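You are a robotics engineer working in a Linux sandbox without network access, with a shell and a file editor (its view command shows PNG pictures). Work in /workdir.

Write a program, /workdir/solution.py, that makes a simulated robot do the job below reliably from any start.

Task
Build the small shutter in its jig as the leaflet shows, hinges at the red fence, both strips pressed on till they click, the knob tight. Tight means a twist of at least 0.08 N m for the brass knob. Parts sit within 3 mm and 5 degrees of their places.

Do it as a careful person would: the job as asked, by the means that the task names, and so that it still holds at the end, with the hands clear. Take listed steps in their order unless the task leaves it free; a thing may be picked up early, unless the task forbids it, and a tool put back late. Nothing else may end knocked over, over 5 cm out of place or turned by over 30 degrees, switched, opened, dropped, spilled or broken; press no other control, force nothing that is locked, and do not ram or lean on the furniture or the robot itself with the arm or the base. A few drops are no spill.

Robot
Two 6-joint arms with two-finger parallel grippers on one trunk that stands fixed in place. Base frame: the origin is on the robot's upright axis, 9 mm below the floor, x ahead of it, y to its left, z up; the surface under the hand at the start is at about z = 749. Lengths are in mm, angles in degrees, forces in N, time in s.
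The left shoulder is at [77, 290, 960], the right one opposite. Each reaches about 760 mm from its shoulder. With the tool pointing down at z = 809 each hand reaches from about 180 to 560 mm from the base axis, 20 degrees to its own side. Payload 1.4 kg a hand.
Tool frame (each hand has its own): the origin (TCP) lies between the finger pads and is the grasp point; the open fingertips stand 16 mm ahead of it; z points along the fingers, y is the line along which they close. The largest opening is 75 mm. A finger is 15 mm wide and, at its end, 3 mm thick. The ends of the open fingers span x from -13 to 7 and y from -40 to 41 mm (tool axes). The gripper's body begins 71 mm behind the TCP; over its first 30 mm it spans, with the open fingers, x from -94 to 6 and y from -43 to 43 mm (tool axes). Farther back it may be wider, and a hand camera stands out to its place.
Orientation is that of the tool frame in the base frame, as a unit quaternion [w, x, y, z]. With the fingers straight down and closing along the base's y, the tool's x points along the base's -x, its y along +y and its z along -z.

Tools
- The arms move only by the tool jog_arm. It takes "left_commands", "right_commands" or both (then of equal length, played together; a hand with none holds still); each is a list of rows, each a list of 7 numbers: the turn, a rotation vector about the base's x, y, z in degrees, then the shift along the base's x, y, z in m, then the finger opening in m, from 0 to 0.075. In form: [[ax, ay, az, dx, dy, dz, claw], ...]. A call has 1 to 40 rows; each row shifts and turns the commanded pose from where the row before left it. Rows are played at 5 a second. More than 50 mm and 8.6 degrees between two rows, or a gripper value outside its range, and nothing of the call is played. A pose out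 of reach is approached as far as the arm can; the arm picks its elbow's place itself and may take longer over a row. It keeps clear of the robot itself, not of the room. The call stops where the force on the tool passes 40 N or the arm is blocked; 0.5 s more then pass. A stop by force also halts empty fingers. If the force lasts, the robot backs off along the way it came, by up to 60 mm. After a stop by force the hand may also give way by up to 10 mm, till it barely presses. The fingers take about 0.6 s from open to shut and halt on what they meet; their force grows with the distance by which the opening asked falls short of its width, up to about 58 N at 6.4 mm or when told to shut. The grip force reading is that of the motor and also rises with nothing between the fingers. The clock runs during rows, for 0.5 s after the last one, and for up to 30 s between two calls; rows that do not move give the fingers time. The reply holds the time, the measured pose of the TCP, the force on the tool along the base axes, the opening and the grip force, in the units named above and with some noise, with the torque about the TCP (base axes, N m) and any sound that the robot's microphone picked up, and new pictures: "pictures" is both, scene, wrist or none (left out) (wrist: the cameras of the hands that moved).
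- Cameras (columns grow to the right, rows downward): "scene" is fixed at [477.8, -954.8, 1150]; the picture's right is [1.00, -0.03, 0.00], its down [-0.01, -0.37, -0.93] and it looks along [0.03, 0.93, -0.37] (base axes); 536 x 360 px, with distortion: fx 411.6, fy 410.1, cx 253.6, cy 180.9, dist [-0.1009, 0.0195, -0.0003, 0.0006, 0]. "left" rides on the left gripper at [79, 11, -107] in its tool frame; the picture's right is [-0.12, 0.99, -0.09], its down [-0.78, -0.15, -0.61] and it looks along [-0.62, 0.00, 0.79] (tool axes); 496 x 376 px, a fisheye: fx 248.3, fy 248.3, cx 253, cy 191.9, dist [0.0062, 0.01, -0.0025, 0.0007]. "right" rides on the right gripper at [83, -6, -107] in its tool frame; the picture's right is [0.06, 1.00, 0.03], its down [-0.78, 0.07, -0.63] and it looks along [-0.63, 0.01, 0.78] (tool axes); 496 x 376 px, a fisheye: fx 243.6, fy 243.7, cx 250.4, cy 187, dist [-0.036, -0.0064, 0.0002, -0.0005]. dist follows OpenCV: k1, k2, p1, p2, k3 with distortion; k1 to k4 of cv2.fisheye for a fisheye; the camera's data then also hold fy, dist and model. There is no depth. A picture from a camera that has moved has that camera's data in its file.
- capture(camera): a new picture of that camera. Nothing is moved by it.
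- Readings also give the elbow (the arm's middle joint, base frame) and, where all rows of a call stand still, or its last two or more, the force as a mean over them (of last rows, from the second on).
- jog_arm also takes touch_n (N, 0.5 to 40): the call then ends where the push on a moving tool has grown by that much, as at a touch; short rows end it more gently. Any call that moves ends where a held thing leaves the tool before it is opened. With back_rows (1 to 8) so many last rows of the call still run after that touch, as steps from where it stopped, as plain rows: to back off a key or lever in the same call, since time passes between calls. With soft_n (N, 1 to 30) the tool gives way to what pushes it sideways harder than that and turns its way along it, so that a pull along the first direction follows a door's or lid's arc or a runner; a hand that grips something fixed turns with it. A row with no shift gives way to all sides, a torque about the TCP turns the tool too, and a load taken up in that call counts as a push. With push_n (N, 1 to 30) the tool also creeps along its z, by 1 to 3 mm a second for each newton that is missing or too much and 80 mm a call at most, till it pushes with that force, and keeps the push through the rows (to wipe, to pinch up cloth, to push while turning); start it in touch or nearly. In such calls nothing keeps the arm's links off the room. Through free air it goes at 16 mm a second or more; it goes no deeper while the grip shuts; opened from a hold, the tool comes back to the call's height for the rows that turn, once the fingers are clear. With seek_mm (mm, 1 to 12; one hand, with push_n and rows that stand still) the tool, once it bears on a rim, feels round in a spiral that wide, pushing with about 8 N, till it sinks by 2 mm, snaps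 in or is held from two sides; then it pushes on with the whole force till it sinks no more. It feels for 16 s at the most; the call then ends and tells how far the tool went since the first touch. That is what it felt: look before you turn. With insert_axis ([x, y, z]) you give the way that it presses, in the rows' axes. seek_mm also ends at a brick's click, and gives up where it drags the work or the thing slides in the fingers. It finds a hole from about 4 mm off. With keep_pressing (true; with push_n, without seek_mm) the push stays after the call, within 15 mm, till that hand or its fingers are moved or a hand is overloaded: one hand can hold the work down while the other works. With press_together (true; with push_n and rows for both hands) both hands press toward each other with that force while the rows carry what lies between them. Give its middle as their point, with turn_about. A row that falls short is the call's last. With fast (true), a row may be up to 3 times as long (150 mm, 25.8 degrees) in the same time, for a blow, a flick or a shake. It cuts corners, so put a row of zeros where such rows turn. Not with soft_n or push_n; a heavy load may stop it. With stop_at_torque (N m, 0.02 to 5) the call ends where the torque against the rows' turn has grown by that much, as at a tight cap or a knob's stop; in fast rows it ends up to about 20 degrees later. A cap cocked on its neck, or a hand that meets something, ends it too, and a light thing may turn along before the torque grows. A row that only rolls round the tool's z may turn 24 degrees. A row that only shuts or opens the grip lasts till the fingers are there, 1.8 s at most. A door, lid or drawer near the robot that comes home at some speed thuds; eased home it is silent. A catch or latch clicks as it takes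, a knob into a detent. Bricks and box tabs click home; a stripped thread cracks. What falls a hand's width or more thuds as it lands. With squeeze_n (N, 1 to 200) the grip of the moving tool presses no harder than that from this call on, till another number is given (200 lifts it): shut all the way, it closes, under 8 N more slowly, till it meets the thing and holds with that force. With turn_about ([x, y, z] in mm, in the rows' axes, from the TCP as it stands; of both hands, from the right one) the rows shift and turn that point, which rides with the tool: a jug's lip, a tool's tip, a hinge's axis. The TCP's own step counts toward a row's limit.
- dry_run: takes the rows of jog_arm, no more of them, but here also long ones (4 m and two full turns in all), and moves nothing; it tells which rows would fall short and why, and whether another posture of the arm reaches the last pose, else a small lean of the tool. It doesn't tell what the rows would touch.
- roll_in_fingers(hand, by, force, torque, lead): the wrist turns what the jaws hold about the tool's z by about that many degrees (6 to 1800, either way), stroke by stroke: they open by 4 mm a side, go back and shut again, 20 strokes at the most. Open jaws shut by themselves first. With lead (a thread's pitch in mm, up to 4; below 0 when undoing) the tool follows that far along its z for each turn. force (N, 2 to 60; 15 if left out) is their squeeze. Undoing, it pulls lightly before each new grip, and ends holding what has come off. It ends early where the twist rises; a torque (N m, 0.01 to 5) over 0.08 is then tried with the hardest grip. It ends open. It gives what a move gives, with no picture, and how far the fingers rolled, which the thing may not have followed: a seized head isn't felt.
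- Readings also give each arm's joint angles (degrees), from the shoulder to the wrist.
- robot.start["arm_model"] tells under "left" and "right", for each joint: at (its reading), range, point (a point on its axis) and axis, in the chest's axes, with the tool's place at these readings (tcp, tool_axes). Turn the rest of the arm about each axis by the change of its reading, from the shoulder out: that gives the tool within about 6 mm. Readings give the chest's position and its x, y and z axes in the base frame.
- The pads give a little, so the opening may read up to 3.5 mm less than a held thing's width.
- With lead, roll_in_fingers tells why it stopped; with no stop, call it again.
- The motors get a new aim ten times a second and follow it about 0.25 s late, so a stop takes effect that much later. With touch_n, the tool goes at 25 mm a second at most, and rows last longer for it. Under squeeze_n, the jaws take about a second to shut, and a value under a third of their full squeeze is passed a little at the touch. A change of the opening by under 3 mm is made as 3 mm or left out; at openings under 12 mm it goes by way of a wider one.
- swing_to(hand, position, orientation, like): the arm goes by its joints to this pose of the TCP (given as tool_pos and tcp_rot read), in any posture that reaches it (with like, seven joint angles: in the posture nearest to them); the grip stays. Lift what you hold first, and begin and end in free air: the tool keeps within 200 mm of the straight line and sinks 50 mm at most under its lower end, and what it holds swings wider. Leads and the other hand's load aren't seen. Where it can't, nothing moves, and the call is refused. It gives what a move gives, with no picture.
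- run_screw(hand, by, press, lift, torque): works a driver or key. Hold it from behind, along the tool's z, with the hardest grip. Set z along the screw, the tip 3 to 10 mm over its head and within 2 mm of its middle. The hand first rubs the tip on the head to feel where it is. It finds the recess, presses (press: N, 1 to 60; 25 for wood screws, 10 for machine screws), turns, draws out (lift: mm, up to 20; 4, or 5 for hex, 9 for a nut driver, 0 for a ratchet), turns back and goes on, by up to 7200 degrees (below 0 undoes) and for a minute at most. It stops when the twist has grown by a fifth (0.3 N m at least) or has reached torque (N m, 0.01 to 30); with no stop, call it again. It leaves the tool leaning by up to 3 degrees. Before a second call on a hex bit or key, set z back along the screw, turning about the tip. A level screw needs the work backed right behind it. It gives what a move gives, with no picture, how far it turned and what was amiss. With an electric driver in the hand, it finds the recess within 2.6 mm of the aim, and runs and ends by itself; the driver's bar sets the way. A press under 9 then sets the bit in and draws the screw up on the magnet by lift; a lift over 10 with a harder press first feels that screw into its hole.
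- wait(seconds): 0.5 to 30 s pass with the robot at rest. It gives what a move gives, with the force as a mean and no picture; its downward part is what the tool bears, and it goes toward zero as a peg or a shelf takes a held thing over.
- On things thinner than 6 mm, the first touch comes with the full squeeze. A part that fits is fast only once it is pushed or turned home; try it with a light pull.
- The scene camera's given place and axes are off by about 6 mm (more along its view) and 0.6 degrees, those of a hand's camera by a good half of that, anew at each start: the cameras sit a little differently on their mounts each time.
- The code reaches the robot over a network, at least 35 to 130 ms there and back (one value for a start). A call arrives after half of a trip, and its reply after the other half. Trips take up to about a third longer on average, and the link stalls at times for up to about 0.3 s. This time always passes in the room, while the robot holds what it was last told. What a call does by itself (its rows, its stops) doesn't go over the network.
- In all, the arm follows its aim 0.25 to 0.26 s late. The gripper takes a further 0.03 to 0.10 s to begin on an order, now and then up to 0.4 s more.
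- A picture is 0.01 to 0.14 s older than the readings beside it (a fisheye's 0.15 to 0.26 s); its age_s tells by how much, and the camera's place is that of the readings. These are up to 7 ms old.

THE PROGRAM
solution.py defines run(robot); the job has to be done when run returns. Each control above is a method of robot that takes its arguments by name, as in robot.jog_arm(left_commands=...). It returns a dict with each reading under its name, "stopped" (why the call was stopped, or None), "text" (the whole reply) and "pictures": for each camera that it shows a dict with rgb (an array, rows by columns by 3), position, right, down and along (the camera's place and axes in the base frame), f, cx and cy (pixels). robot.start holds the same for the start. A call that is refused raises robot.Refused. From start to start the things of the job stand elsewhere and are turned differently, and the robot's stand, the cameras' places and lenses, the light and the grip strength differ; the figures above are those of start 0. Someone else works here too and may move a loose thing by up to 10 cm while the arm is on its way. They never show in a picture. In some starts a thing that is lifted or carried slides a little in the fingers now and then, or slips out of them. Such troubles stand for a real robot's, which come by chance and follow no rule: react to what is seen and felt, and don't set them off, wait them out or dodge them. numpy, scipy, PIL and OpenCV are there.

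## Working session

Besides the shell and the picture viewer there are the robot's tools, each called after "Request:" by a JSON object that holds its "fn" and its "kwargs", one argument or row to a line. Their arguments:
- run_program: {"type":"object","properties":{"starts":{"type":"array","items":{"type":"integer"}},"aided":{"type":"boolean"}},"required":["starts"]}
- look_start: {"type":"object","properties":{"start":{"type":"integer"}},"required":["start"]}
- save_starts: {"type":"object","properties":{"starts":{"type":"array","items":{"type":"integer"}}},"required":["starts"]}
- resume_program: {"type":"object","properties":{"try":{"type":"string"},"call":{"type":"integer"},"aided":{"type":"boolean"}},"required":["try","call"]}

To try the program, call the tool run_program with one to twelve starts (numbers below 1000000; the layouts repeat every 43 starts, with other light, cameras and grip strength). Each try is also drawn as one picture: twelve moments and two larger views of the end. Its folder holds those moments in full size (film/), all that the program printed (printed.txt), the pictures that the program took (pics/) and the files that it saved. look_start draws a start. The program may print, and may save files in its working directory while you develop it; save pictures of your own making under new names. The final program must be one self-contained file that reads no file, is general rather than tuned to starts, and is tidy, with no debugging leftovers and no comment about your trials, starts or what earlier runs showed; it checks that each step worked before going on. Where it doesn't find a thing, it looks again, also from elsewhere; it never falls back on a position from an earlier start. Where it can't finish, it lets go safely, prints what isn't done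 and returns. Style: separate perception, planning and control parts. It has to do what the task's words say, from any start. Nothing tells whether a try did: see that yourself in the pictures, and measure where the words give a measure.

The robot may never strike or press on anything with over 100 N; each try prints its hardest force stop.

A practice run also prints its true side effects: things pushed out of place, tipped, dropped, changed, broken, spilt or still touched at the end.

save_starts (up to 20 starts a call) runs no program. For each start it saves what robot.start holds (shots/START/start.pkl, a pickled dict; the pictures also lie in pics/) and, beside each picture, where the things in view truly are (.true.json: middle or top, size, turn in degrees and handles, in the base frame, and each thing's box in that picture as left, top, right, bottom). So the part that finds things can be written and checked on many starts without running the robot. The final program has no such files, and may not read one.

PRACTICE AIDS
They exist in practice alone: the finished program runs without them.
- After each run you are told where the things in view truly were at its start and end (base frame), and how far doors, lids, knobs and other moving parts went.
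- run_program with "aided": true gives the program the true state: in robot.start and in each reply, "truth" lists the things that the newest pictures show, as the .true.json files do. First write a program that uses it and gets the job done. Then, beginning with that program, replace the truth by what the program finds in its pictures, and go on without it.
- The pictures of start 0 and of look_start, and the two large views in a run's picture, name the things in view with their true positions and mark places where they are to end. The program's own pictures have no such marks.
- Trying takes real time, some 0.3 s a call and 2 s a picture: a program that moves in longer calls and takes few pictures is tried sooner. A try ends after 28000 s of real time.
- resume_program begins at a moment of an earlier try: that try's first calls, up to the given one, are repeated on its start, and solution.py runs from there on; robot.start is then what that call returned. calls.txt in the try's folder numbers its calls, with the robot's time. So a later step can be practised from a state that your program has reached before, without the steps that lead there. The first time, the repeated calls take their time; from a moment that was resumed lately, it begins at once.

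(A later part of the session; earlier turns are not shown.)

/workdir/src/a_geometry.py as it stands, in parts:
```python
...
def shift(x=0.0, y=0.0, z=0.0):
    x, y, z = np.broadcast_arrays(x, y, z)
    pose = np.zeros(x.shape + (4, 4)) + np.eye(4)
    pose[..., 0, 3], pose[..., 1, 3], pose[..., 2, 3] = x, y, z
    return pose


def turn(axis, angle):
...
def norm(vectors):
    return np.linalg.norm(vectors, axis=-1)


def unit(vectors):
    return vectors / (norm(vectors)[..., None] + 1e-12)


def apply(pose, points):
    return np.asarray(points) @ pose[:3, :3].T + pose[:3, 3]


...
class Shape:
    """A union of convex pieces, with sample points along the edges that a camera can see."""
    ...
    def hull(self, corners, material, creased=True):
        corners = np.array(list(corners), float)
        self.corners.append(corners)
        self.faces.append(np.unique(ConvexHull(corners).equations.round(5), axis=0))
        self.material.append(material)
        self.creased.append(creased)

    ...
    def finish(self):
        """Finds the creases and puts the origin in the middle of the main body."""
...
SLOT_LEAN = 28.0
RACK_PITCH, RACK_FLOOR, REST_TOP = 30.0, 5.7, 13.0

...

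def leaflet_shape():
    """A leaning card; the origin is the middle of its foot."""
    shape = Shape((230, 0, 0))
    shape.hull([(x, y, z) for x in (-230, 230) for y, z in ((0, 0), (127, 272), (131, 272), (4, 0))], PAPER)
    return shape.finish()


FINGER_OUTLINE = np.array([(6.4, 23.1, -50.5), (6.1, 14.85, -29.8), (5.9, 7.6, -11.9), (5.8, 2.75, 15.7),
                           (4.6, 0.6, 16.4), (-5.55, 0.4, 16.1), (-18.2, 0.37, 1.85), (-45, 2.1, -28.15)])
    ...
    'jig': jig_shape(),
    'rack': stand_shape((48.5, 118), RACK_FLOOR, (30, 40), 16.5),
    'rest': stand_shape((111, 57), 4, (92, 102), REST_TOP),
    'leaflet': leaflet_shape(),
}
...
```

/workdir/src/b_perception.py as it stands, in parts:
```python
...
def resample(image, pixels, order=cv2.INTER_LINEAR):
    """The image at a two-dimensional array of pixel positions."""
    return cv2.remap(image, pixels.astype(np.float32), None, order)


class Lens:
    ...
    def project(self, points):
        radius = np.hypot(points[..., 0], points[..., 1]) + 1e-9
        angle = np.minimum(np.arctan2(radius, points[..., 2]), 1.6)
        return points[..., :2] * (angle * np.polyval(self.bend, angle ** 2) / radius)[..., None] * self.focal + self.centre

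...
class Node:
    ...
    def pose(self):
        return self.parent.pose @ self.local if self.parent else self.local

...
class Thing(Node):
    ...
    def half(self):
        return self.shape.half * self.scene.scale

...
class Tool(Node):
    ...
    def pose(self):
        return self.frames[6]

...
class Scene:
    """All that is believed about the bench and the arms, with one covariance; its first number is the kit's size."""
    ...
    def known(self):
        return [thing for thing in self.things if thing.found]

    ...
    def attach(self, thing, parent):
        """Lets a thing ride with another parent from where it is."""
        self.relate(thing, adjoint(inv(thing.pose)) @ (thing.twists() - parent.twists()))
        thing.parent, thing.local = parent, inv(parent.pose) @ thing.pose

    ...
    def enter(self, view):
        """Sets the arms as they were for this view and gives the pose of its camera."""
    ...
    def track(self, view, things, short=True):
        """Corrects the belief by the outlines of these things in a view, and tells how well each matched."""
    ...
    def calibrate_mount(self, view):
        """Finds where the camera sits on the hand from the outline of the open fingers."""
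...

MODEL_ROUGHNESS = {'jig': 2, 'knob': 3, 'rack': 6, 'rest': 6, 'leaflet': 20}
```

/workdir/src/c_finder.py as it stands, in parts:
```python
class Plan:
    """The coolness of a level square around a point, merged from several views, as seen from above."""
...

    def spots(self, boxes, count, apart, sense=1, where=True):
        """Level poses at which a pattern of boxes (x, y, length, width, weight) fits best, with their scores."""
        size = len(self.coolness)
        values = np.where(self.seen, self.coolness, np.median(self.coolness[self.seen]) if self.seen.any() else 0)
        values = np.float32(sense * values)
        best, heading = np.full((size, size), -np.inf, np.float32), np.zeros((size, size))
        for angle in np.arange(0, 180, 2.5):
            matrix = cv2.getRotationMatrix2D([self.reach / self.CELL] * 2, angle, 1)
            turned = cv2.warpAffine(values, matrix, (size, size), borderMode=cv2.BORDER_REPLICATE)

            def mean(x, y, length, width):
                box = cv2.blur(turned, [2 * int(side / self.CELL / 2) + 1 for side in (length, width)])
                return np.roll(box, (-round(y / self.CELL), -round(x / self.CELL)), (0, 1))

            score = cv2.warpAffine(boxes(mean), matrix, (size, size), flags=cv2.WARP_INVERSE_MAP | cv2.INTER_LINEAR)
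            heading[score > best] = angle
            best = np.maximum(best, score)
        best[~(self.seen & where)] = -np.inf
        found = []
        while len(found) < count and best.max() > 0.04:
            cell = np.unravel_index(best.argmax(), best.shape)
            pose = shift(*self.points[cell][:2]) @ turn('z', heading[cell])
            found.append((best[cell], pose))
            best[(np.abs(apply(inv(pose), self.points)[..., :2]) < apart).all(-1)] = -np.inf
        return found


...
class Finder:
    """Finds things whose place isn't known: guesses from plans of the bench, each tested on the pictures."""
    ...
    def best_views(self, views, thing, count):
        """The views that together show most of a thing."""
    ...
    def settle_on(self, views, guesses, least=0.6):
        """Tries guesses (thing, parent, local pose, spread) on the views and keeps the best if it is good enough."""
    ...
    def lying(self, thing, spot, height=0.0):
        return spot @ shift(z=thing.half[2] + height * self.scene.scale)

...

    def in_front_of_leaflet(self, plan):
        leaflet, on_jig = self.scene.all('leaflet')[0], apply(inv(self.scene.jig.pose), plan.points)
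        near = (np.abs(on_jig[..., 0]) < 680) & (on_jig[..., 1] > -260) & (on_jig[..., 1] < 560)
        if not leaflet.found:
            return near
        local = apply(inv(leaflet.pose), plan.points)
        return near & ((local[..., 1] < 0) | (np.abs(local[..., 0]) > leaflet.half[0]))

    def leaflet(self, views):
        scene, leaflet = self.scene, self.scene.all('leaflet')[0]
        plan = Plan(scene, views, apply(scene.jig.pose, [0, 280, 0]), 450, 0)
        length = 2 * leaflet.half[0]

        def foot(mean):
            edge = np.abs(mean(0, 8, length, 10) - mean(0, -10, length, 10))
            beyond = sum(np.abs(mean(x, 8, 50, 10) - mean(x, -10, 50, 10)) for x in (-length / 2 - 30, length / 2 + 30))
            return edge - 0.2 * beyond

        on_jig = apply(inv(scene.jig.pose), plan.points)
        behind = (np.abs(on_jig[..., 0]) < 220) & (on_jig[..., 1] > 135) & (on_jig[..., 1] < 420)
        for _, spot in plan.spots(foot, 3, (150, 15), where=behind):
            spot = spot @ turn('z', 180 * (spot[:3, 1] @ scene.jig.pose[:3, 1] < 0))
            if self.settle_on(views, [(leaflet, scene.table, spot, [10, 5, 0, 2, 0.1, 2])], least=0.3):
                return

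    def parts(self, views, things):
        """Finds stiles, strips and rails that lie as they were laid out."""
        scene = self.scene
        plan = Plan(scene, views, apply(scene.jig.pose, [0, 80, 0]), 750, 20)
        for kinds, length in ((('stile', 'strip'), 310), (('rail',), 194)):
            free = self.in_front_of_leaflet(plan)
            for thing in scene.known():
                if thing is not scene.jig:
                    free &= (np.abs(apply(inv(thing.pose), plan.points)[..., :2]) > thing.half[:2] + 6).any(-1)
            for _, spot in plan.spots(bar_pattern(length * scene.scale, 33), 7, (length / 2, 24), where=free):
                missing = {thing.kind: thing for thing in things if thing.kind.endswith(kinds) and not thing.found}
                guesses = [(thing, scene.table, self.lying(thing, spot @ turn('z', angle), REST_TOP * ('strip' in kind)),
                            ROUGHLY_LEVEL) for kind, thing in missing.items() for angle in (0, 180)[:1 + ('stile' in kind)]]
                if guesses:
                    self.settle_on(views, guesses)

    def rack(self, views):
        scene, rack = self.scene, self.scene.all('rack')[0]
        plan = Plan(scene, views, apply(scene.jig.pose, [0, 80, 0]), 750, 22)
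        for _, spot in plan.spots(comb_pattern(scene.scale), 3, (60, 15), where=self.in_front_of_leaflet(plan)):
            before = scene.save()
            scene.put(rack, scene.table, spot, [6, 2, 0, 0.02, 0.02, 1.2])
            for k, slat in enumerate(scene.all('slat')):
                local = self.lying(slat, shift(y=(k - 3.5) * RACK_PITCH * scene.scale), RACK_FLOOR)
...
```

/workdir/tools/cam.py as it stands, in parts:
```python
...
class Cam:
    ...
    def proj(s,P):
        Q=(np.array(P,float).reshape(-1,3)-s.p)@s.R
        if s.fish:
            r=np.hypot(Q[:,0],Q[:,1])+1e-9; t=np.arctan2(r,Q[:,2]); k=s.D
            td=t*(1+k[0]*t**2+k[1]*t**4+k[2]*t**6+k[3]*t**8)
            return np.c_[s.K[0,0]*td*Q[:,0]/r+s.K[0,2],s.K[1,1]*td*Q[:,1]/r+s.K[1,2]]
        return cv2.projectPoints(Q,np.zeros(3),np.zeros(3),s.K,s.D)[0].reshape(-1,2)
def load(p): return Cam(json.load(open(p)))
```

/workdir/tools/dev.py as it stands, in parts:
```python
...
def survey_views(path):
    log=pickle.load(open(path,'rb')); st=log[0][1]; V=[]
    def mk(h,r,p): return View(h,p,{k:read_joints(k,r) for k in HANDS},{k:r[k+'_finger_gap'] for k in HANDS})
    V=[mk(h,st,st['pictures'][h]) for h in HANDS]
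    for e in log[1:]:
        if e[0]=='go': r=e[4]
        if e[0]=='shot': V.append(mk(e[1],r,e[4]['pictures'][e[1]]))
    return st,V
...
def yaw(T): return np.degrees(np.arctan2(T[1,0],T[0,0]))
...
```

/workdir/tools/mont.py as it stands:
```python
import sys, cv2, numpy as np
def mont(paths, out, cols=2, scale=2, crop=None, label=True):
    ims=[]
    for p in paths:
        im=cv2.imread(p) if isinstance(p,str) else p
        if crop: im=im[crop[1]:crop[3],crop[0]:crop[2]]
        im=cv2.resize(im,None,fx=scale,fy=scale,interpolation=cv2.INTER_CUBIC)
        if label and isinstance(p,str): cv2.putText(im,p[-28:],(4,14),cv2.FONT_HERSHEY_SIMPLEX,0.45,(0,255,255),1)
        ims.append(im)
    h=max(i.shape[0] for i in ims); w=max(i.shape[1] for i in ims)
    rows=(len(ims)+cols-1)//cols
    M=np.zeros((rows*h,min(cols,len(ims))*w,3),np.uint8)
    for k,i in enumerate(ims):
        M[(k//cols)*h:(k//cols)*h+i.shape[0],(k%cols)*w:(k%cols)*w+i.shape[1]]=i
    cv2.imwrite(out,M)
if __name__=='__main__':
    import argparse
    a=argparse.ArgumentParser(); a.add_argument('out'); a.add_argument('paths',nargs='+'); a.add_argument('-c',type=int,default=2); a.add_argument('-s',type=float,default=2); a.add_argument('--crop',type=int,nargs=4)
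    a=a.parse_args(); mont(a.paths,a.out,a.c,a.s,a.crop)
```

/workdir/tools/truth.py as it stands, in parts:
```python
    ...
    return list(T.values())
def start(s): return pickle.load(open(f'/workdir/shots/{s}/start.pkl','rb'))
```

View /workdir/view/a.png

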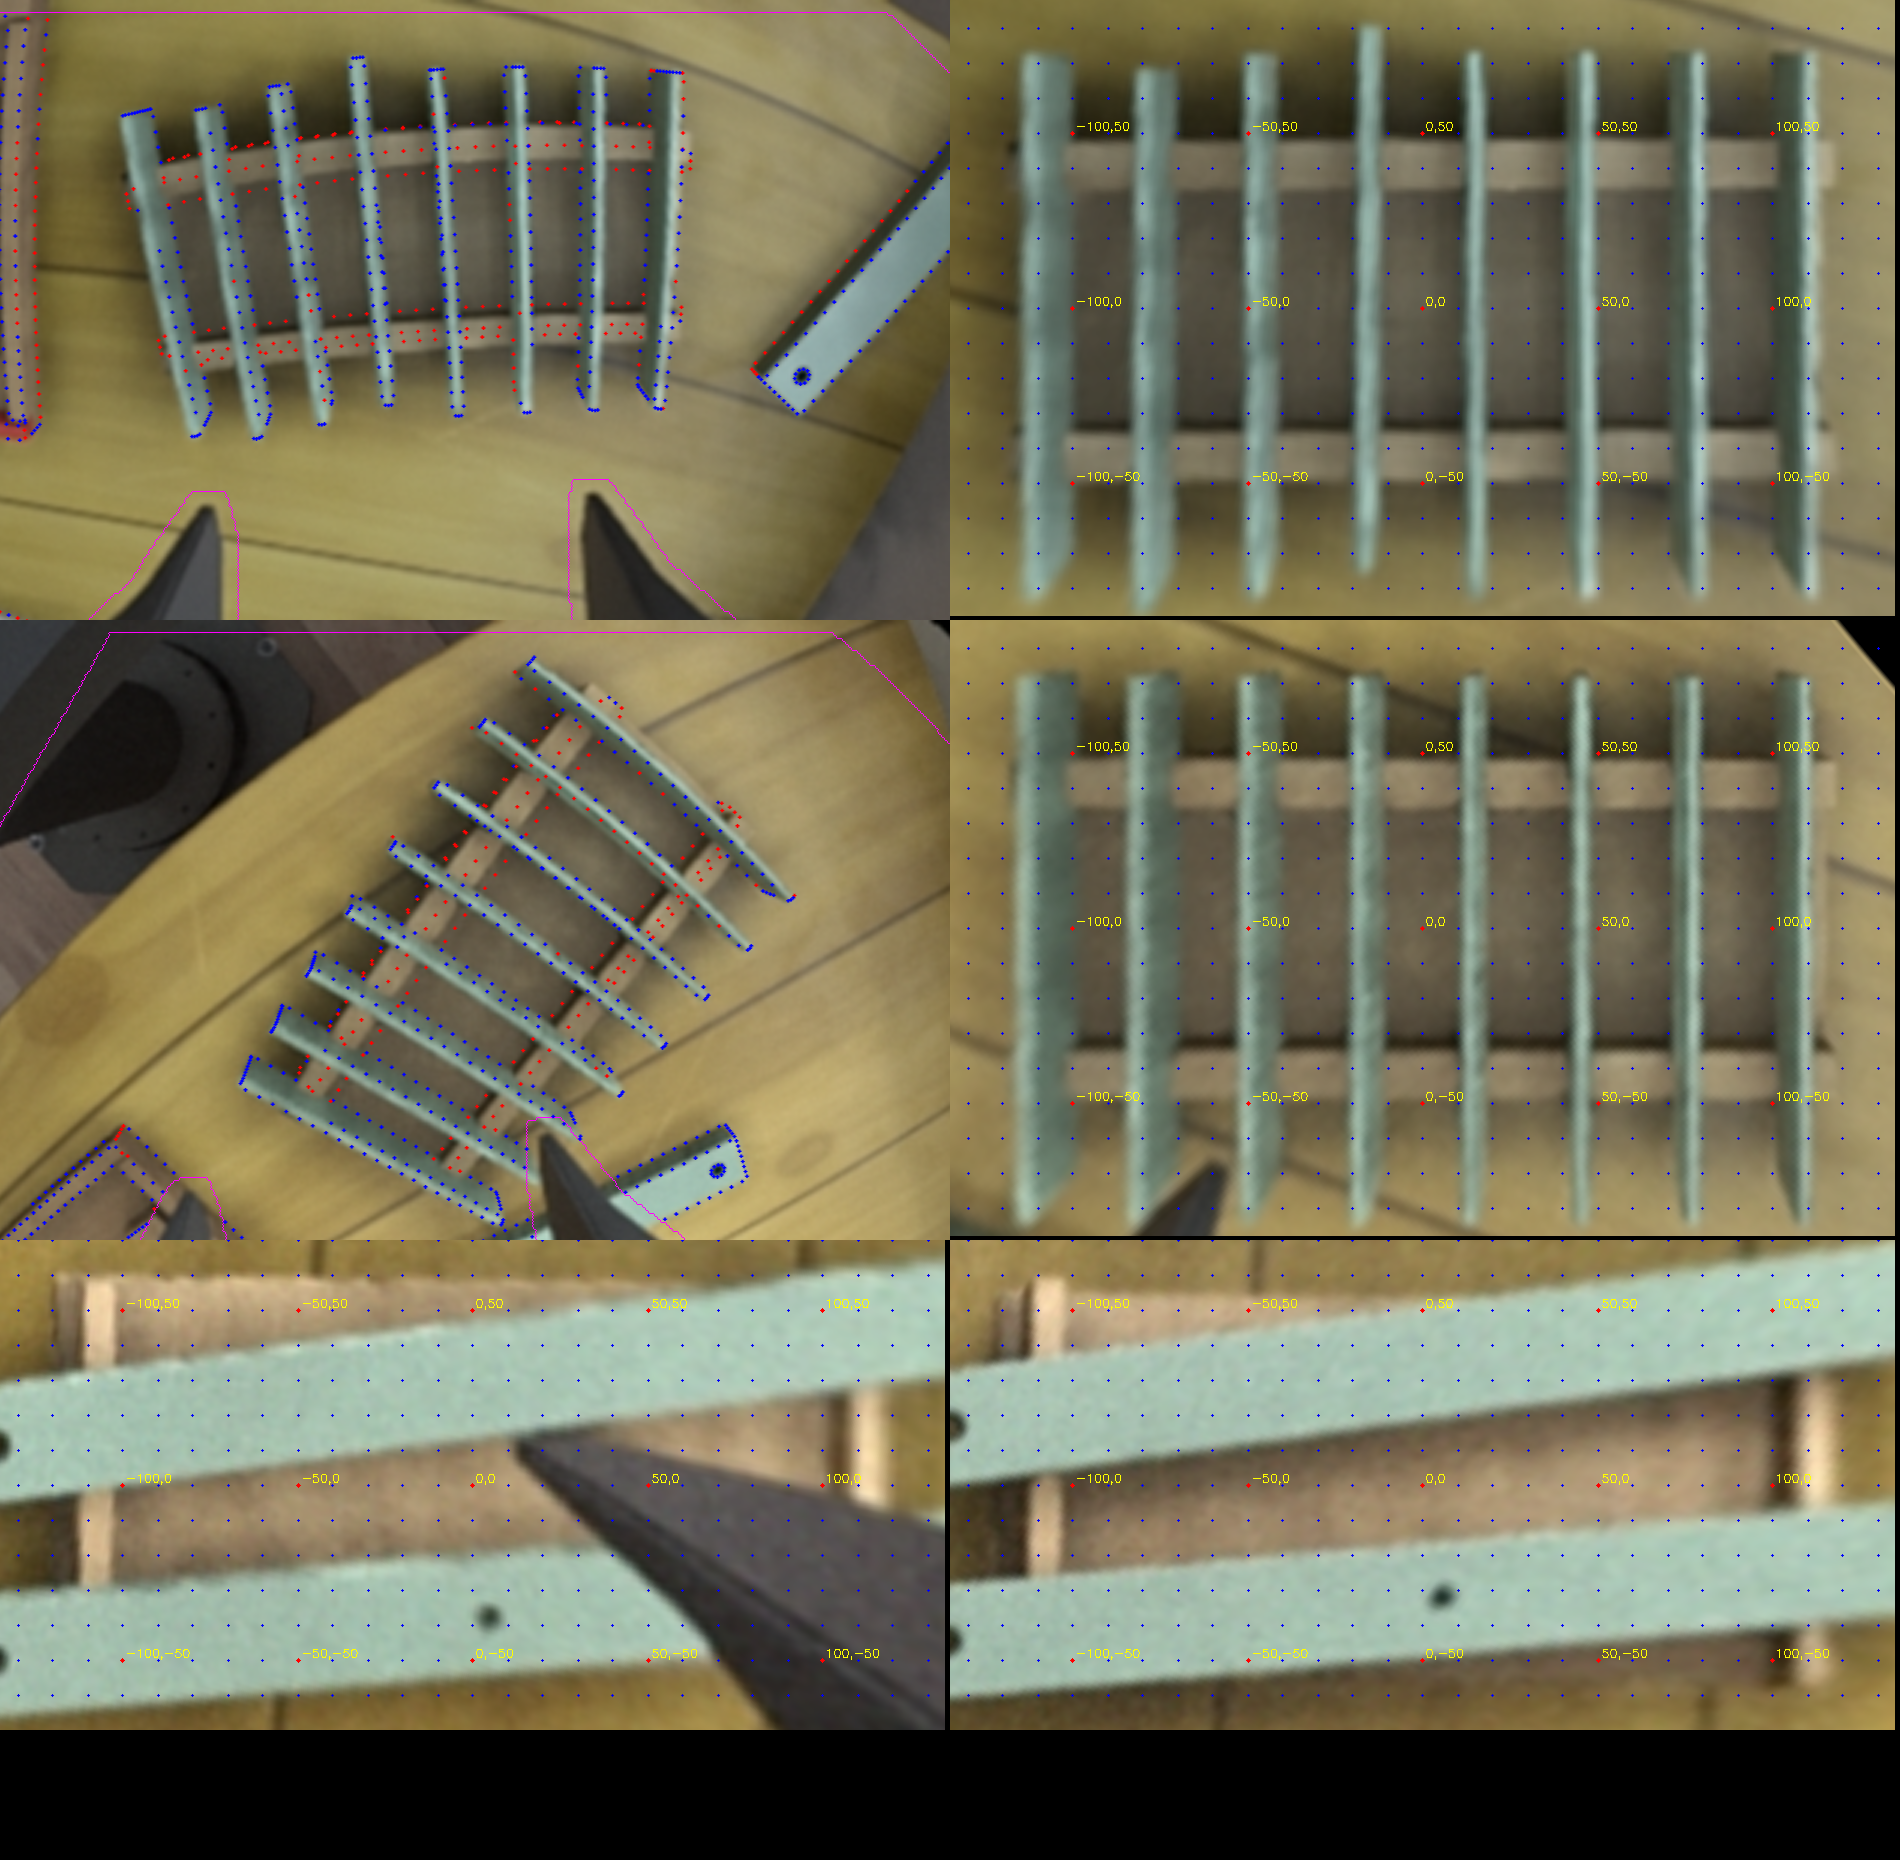

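```bash
cd /workdir && cat > tools/ed.py <<'E'
import glob
def sub(f,a,b,n=1):
    p=glob.glob(f'/workdir/src/{f}_*.py')[0]; s=open(p).read(); assert s.count(a)>=1,('missing',a[:60]); assert n!=1 or s.count(a)==1,('multi',a[:60]); open(p,'w').write(s.replace(a,b))
def span(f,a,z,b):
    p=glob.glob(f'/workdir/src/{f}_*.py')[0]; s=open(p).read(); assert s.count(a)==1,('count',s.count(a),a); i=s.index(a); j=s.index(z,i+len(a)) if z else len(s); open(p,'w').write(s[:i]+b+s[j:])
E
cat > /tmp/e.py <<'E'
exec(open('/workdir/tools/ed.py').read())
sub('a','(30, 40), 16.5','(35, 48.5), 16.5'); sub('a','(111, 57), 4, (92, 102)','(114, 57), 4, (105, 114)'); sub('a','= 30.0, 5.7, 13.0','= 30.2, 5.7, 13.0')
span('a','def leaflet_shape','FINGER_OUTLINE =','''def leaflet_shape(half_width):
    """The leaning card and its prop; the origin is the middle of its foot."""
    shape = Shape((half_width, 0, 0))
    profile = np.array([(0, 0), (0.58, 1.28), (0.93, 0)]) * half_width
    shape.hull([(x, y, z) for x in (-half_width, half_width) for y, z in profile], PAPER)
    return shape.finish()


''')
sub('a','leaflet_shape(),','leaflet_shape(230),')
span('c','    def leaflet(self','    def parts(','''    def leaflet(self, views):
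        """The leaflet's foot is a long step from wood to paper behind the red fence."""
        scene, leaflet = self.scene, self.scene.all('leaflet')[0]
        plan = Plan(scene, views, apply(scene.jig.pose, [0, 280, 0]), 550, 0)
        on_jig = apply(inv(scene.jig.pose), plan.points)
        behind = (np.abs(on_jig[..., 0]) < 220) & (on_jig[..., 1] > 125) & (on_jig[..., 1] < 420)

        def foot(mean):
            steps = [mean(x, 5, 90, 6) - mean(x, -8, 90, 10) for x in (-135, -45, 45, 135)]
            return np.maximum(np.minimum.reduce(steps), -np.maximum.reduce(steps))

        for score, spot in plan.spots(foot, 4, (100, 15), where=behind):
            facing = spot[:3, 1] @ scene.jig.pose[:3, 1]
            if abs(facing) > 0.8:
                spot = spot @ turn('z', 180 * (facing < 0))
                xs = np.arange(-350, 351, 5.0)
                paper, wood = (plan.along(spot, xs, y) for y in (6, -8))
                gain = np.cumsum(paper - (np.median(paper[40:100]) + np.median(wood[40:100])) / 2)
                width = xs - xs[:, None]
                merit = np.where((width > 370) & (width < 500), gain - gain[:, None], -np.inf)
                ends = xs[list(np.unravel_index(merit.argmax(), merit.shape))]
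                leaflet.shape = leaflet_shape((np.ptp(ends) / 2 + 5) / scene.scale)
                scene.put(leaflet, scene.table, spot @ shift(ends.mean(), -2), np.zeros(6))
                scene.attach(leaflet, scene.jig)
                scene.put(leaflet, scene.jig, leaflet.local, np.zeros(6))
                return

    def knob(self, views):
        """The knob is a small warm spot with a sharp round rim."""
        scene, knob = self.scene, self.scene.all('knob')[0]
        x, y = np.meshgrid(np.arange(-420, 420, 2.0), np.arange(-200, 400, 2.0))
        points = apply(scene.jig.pose, np.dstack([x, y, np.full_like(x, 21 * scene.scale)]))
        spokes = np.dstack(np.meshgrid(*[np.arange(-9, 10.0)] * 2))
        ring = np.exp(-0.5 * (norm(spokes) - 6.6 * scene.scale) ** 2)
        total, weights = np.zeros(x.shape), np.full(x.shape, 0.1)
        for view in views:
            camera = scene.enter(view)
            local = apply(inv(camera), points)
            pixels = scene.lenses[view.hand].project(local)
            weight = cv2.erode(resample(view.clear, pixels, cv2.INTER_NEAREST), np.ones((15, 15), np.uint8))
            weight = weight * ((camera[2, 3] - points[..., 2]) / norm(local)) ** 4
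            tones = resample(view.tones, pixels)[..., :2]
            slope = cv2.Sobel(tones, -1, 1, 0) + 1j * cv2.Sobel(tones, -1, 0, 1)
            doubled = (slope ** 2).sum(-1) / ((np.abs(slope) ** 2).sum(-1) + 0.4)
            pattern = ring * (unit(spokes) @ [1, 1j]) ** 2 / ring.sum()
            total += weight * (cv2.filter2D(doubled.real, -1, pattern.real) + cv2.filter2D(doubled.imag, -1, pattern.imag))
            weights += weight
        roundness = np.where(self.unexplained(points), total / weights, 0)
        for _ in range(4):
            spot = points[np.unravel_index(roundness.argmax(), x.shape)]
            trace('round', spot, roundness.max())
            if roundness.max() < 0.2 or self.settle_on(views, [
                    (knob, scene.table, self.lying(knob, shift(*spot[:2])), [3, 3, 0.1, 0.1, 0.1, 0])]):
                return
            roundness[norm(points - spot) < 15] = 0

''')
span('c','    def in_front_of_leaflet','    def leaflet(','''    def unexplained(self, points):
        """Which points are on the bench, in front of the leaflet and not on a loose thing that is known."""
        on_jig = apply(inv(self.scene.jig.pose), points)
        free = (np.abs(on_jig[..., 0]) < 680) & (on_jig[..., 1] > -260) & (on_jig[..., 1] < 560)
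        for thing in self.scene.known():
            local = apply(inv(thing.pose), points)
            if thing.kind == 'leaflet':
                free &= (local[..., 1] < 0) | (np.abs(local[..., 0]) > thing.half[0] + 0.1 * local[..., 1])
            elif thing.kind not in FITTINGS:
                local = apply(inv(thing.pose), points * [1, 1, 0] + [0, 0, thing.pose[2, 3]])
                free &= (np.abs(local) > thing.half + 5).any(-1)
        return free

''')
span('c','            free = self.in_front_of_leaflet(plan)','            for _, spot in plan.spots(bar','            free = self.unexplained(plan.points)\n')
sub('c','self.in_front_of_leaflet(plan)','self.unexplained(plan.points)')
sub('c','''    def spots(self''','''    def along(self, pose, xs, y):
        cells = (apply(pose, np.c_[xs, 0 * xs + y, 0 * xs])[:, :2] - self.middle + self.reach) / self.CELL
        return resample(self.coolness, cells[None])[0]

    def spots(self''')
sub('b',"MODEL_ROUGHNESS = {'jig': 2, 'knob': 3, 'rack': 6, 'rest': 6, 'leaflet': 20}","MODEL_ROUGHNESS = {'jig': 2, 'knob': 3, 'rack': 6}\nFITTINGS = ('jig', 'rack', 'rest', 'leaflet')")
E
python /tmp/e.py; cat >> tools/dev.py <<'E'
def alltruth(s):
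    log=pickle.load(open(f'/workdir/runs/010_start{s}/log.pkl','rb')); T={}
    for e in log:
        for t in e[-1].get('truth',[]): T[(t['name'],tuple(t['centre']))]=t
    return list(T.values())
E
sed -i '1s/^/import os; os.environ["OPENBLAS_NUM_THREADS"]="1"\n/' tools/dev.py
cat > /tmp/a.py <<'E'
exec(open('/workdir/tools/dev.py').read())
ims=[];out={}
def trace(*a):
    if a[0]=='round' or a[1]=='knob' or (a[1]=='slat' and a[4]<.55): print('    ',*[np.round(x,2) if not isinstance(x,str) else x for x in a])
for s in (2,4,15,17,18,22,29,30):
    st,V=survey_views(f'runs/010_start{s}/log.pkl'); sc=Scene(st); F=Finder(sc); t0=time.time()
    for v in V[:6]: sc.calibrate_mount(v)
    F.jig(V[:6])
    for v in F.best_views(V,sc.jig,10): sc.track(v,[sc.jig])
    F.leaflet(V); F.parts(V,sc.all('stile','strip','rail')); F.rack(V)
    for v in V: sc.track(v,[t for t in sc.known() if t.kind!='leaflet'])
    F.knob(V); L=sc.all('leaflet')[0]
    T=alltruth(s); print(s,'missing',{t.kind for t in sc.things if not t.found},round(time.time()-t0,1),[(t['size'][0],t['centre'],t['yaw']) for t in T if 'leaflet' in t['name'] or 'knob' in t['name']], L.half[0]*2,apply(L.pose,[0,.458*L.half[0],0]), round(yaw(L.pose)))
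    out[s]=(sc,V)
pickle.dump(out,open('/tmp/sv.pkl','wb'))
E
time python /tmp/a.py
```

```text
     guess slat [207.32 496.05 749.1 ] [40.   21.67 27.    9.72] 0.47 1.24
     guess slat [188.42 520.73 749.09] [14.    4.81 19.    6.96] 0.36 -3.08
     guess slat [328.53 353.4  750.11] [105.     2.74  38.     0.  ] 0.02 -61.61
     guess slat [207.43 495.78 749.18] [39. 22. 27. 10.] 0.48 2.3
     guess slat [188.58 520.42 749.17] [14.    4.78 19.    5.95] 0.33 -4.12
     guess slat [188.86 520.57 749.93] [36.   25.76 35.   10.17] 0.51 3.98
     guess slat [155.67 573.22 749.81] [51.    0.   24.    3.79] 0.05 -29.96
     round [373.18 278.7  750.6 ] 0.32
     guess knob [373.18 278.7  742.4 ] [0. 0. 0. 0.] 0.0 0.0
     round [308.93 433.96 750.58] 0.31
     guess knob [308.93 433.96 742.4 ] [0. 0. 0. 0.] 0.0 0.0
     round [326.26 409.39 750.58] 0.28
     guess knob [326.26 409.39 742.4 ] [0. 0. 0. 0.] 0.0 0.0
     round [290.56 460.23 750.57] 0.27
     guess knob [290.56 460.23 742.4 ] [0. 0. 0. 0.] 0.0 0.0
2 missing {'knob', 'rest', 'rack', 'slat'} 8.8 [(28.0, [715.0, 194.0, 744.0], 165.0), (406.0, [812.0, 337.0, 859.0], -63.0)] 504.50598521504224 [748.03 224.83 729.04] -58
     round [334.58 -23.87 762.66] 0.29
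     guess knob [333.51 -25.01 754.88] [ 0.    0.   11.    6.03] 0.55 1.08
     round [383.62 216.79 762.64] 0.29
     guess knob [383.62 216.79 754.95] [ 0.    0.   20.    3.51] 0.18 -5.49
     round [275.16 216.19 762.64] 0.29
     guess knob [275.16 216.19 754.95] [ 0.    0.   10.    0.91] 0.09 -3.59
     round [ 272.78 -572.58  762.72] 0.28
     guess knob [ 269.55 -573.65  755.04] [ 0.    0.   31.   21.71] 0.7 7.76
4 missing {'rest'} 8.3 [(26.0, [523.0, -252.0, 754.0], -44.0), (389.0, [700.0, -198.0, 864.0], -87.0)] 405.54744750501715 [ 700.05 -191.41  742.5 ] -87
     round [ 596.82 -258.3   760.83] 0.32
     guess knob [ 596.82 -258.3   752.91] [ 0.    0.   10.    1.13] 0.11 -3.37
     round [420.02 279.58 760.98] 0.3
     guess knob [420.02 279.58 752.91] [ 0.  0. 22.  0.] 0.0 -9.9
     round [ 585.01 -501.41  760.73] 0.29
     guess knob [ 584.96 -499.54  752.78] [ 0.    0.   47.   32.67] 0.7 11.52
15 missing {'rest'} 8.8 [(27.0, [608.0, -264.0, 750.0], 141.0)] 461.21952553799537 [ 834.52 -239.17  739.99] -110
     round [327.52 282.12 760.05] 0.34
     guess knob [327.52 282.12 752.31] [ 0.    0.   13.    0.09] 0.01 -5.76
     round [341.93 373.34 760.04] 0.32
     guess knob [341.93 373.34 752.31] [ 0.  0. 11.  0.] 0.0 -4.95
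     round [377.23 142.02 760.07] 0.32
     guess knob [377.23 142.02 752.31] [0. 0. 0. 0.] 0.0 0.0
     round [333.29 313.66 760.05] 0.31
     guess knob [334.53 312.51 752.27] [ 0.    0.   19.    5.49] 0.29 -3.06
17 missing {'knob', 'rest'} 9.0 [(26.0, [506.0, -88.0, 752.0], -97.0), (445.0, [707.0, -181.0, 880.0], -99.0)] 460.0007994639538 [ 708.59 -185.49  739.69] -100
     round [ 466.65 -338.03  767.56] 0.34
     guess knob [ 466.65 -338.03  759.48] [0. 0. 0. 0.] 0.0 0.0
     round [342.45  26.22 767.48] 0.32
     guess knob [341.93  25.5  759.44] [0.  0.  7.  4.7] 0.67 1.55
     round [432.3  272.84 767.41] 0.31
     guess knob [432.3  272.84 759.48] [ 0.    0.   22.    5.52] 0.25 -4.38
     round [330.92 315.1  767.4 ] 0.31
     guess knob [330.92 315.1  759.48] [ 0.  0. 15.  0.] 0.0 -6.75
18 missing {'knob', 'rest'} 9.2 [(27.0, [472.0, -335.0, 762.0], -1.0), (445.0, [644.0, -256.0, 889.0], -99.0)] 503.35688417466685 [ 641.39 -309.51  746.45] -100
     round [381.93 360.37 758.95] 0.42
     guess knob [381.93 360.37 751.27] [ 0.    0.   11.    0.05] 0.0 -4.9
     round [391.02 332.7  758.95] 0.38
     guess knob [392.42 332.25 751.3 ] [ 0.   0.  19.   8.6] 0.45 0.05
     round [372.85 388.03 758.94] 0.36
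     guess knob [372.85 388.03 751.27] [ 0.    0.   15.    0.25] 0.02 -6.5
     round [363.69 417.7  758.94] 0.35
     guess knob [363.69 417.7  751.27] [ 0.    0.   20.    4.17] 0.21 -4.83
22 missing {'knob', 'rest'} 8.9 [(26.0, [621.0, 3.0, 747.0], -44.0)] 505.77955173796624 [833.43 195.38 738.72] -98
     guess slat [489.69 370.07 767.95] [70.   35.15 34.   11.23] 0.45 -0.42
     guess slat [485.35 400.22 767.96] [61.   25.59 39.    8.87] 0.34 -10.54
     guess slat [506.38 159.11 768.56] [99.    1.19 29.    0.  ] 0.01 -56.41
     guess slat [489.62 370.24 767.97] [74.   35.27 34.   11.22] 0.43 -2.11
     guess slat [489.69 369.96 767.95] [88.   51.13 34.   12.18] 0.52 8.41
     guess slat [487.57 399.92 767.9 ] [77.   27.44 38.    5.31] 0.28 -19.01
     guess slat [483.22 430.19 767.94] [73.  0. 49.  0.] 0.0 -54.9
     round [458.9   94.82 770.38] 0.34
     guess knob [458.9   94.82 762.4 ] [0. 0. 0. 0.] 0.0 0.0
     round [441.53 351.12 770.35] 0.33
     guess knob [441.53 351.12 762.4 ] [0. 0. 0. 0.] 0.0 0.0
     round [432.45 320.37 770.35] 0.32
     guess knob [432.45 320.37 762.4 ] [0. 0. 0. 0.] 0.0 0.0
     round [434.69 258.32 770.36] 0.31
     guess knob [434.69 258.32 762.4 ] [0. 0. 0. 0.] 0.0 0.0
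29 missing {'knob', 'rest', 'rack', 'slat'} 10.5 [(27.0, [661.0, -162.0, 762.0], 138.0)] 498.6355745206377 [ 827.14 -141.23  749.42] -100
     round [ 571.81 -190.38  766.97] 0.34
     guess knob [ 567.03 -189.17  758.46] [0.   0.   9.   5.97] 0.66 1.92
     round [401.42   3.27 766.92] 0.32
     guess knob [401.5    2.07 758.77] [0.   0.   9.   4.89] 0.54 0.84
     round [349.24 268.25 766.84] 0.29
     guess knob [349.95 268.76 758.8 ] [ 0.    0.   12.    5.76] 0.48 0.36
     round [457.98 235.92 766.85] 0.29
     guess knob [457.98 235.92 758.8 ] [ 0.    0.   18.    2.89] 0.16 -5.21
30 missing {'knob', 'rest'} 10.5 [(28.0, [569.0, -194.0, 761.0], 71.0)] 493.04990097435126 [ 833.22 -211.47  745.56] -107
real	1m15.230s
user	1m19.658s
sys	0m2.930s
```

```bash
cd /workdir && cat > /tmp/a.py <<'E'
exec(open('/workdir/tools/dev.py').read())
out=pickle.load(open('/tmp/sv.pkl','rb')); ims=[]; im2=[]
cm=lambda a:cv2.applyColorMap(np.uint8(np.clip((a+1)*200,0,255)),cv2.COLORMAP_TURBO)
for s in (2,18,22,29):
    sc,V=out[s]; plan=Plan(sc,V,apply(sc.jig.pose,[-100,180,0]),550,0); im=cm(plan.coolness); L=sc.all('leaflet')[0]
    for x in (-1,1): cv2.circle(im,np.int32((apply(L.pose,[x*L.half[0],0,0])[:2]-plan.middle+550)/2.5),3,(255,255,255),-1)
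    ims.append(np.ascontiguousarray(im.transpose(1,0,2)[::-1,::-1]))
for s in out:
    sc,V=out[s]; F=Finder(sc); k=sc.all('knob')[0]; p=[t for t in alltruth(s) if 'knob' in t['name']][0]['centre']; sc.put(k,sc.table,shift(p[0],p[1],13),np.zeros(6))
    for v in F.best_views(V,k,2):
        u=sc.lenses[v.hand].project(apply(inv(sc.enter(v)),k.pose[:3,3])); c=cv2.getRectSubPix(v.picture['rgb'],(55,55),u.round()); f=cv2.GaussianBlur(c.astype('f'),(0,0),.7)+12
        im2+=[c[...,::-1],cm(np.log(f[...,2]/f[...,1])*.8)]
mont(im2,'/tmp/k.png',16,2); mont(ims,'/tmp/p.png',4,1); cv2.imwrite('view/a.png',np.vstack([cv2.imread('/tmp/p.png')[:,:1760],cv2.imread('/tmp/k.png')]))
log=pickle.load(open('runs/009_start0/log.pkl','rb')); from cam import Cam
ims=[]
for e in log:
    if e[0]=='shot' and e[2]!='gap':
        p=e[4]['pictures'][e[1]]; u=Cam(p).proj([632,-160,761])[0]; ims.append(cv2.getRectSubPix(p['rgb'],(80,80),u.round())[::-1,::-1,::-1])
for s in (22,12,8,40):
    p=pickle.load(open(f'shots/{s}/start.pkl','rb'))['pictures']['scene']; import json
    b=[t for t in json.load(open(f'shots/{s}/pics/000_scene.true.json'))['things'] if 'knob' in t['name']][0]; ims.append(cv2.resize(cv2.getRectSubPix(p['rgb'],(40,40),Cam(p).proj(b['centre'])[0].round())[...,::-1],(80,80),interpolation=cv2.INTER_CUBIC))
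mont(ims,'view/b.png',8,2.7)
E
time python /tmp/a.py
```

```text
Traceback (most recent call last):
  File "/tmp/a.py", line 18, in <module>
    p=e[4]['pictures'][e[1]]; u=Cam(p).proj([632,-160,761])[0]; ims.append(cv2.getRectSubPix(p['rgb'],(80,80),u.round())[::-1,::-1,::-1])
      ~~~~~~~~~~~~~~~~^^^^^^
KeyError: 'right'

real	0m1.821s
user	0m1.540s
sys	0m0.311s
```

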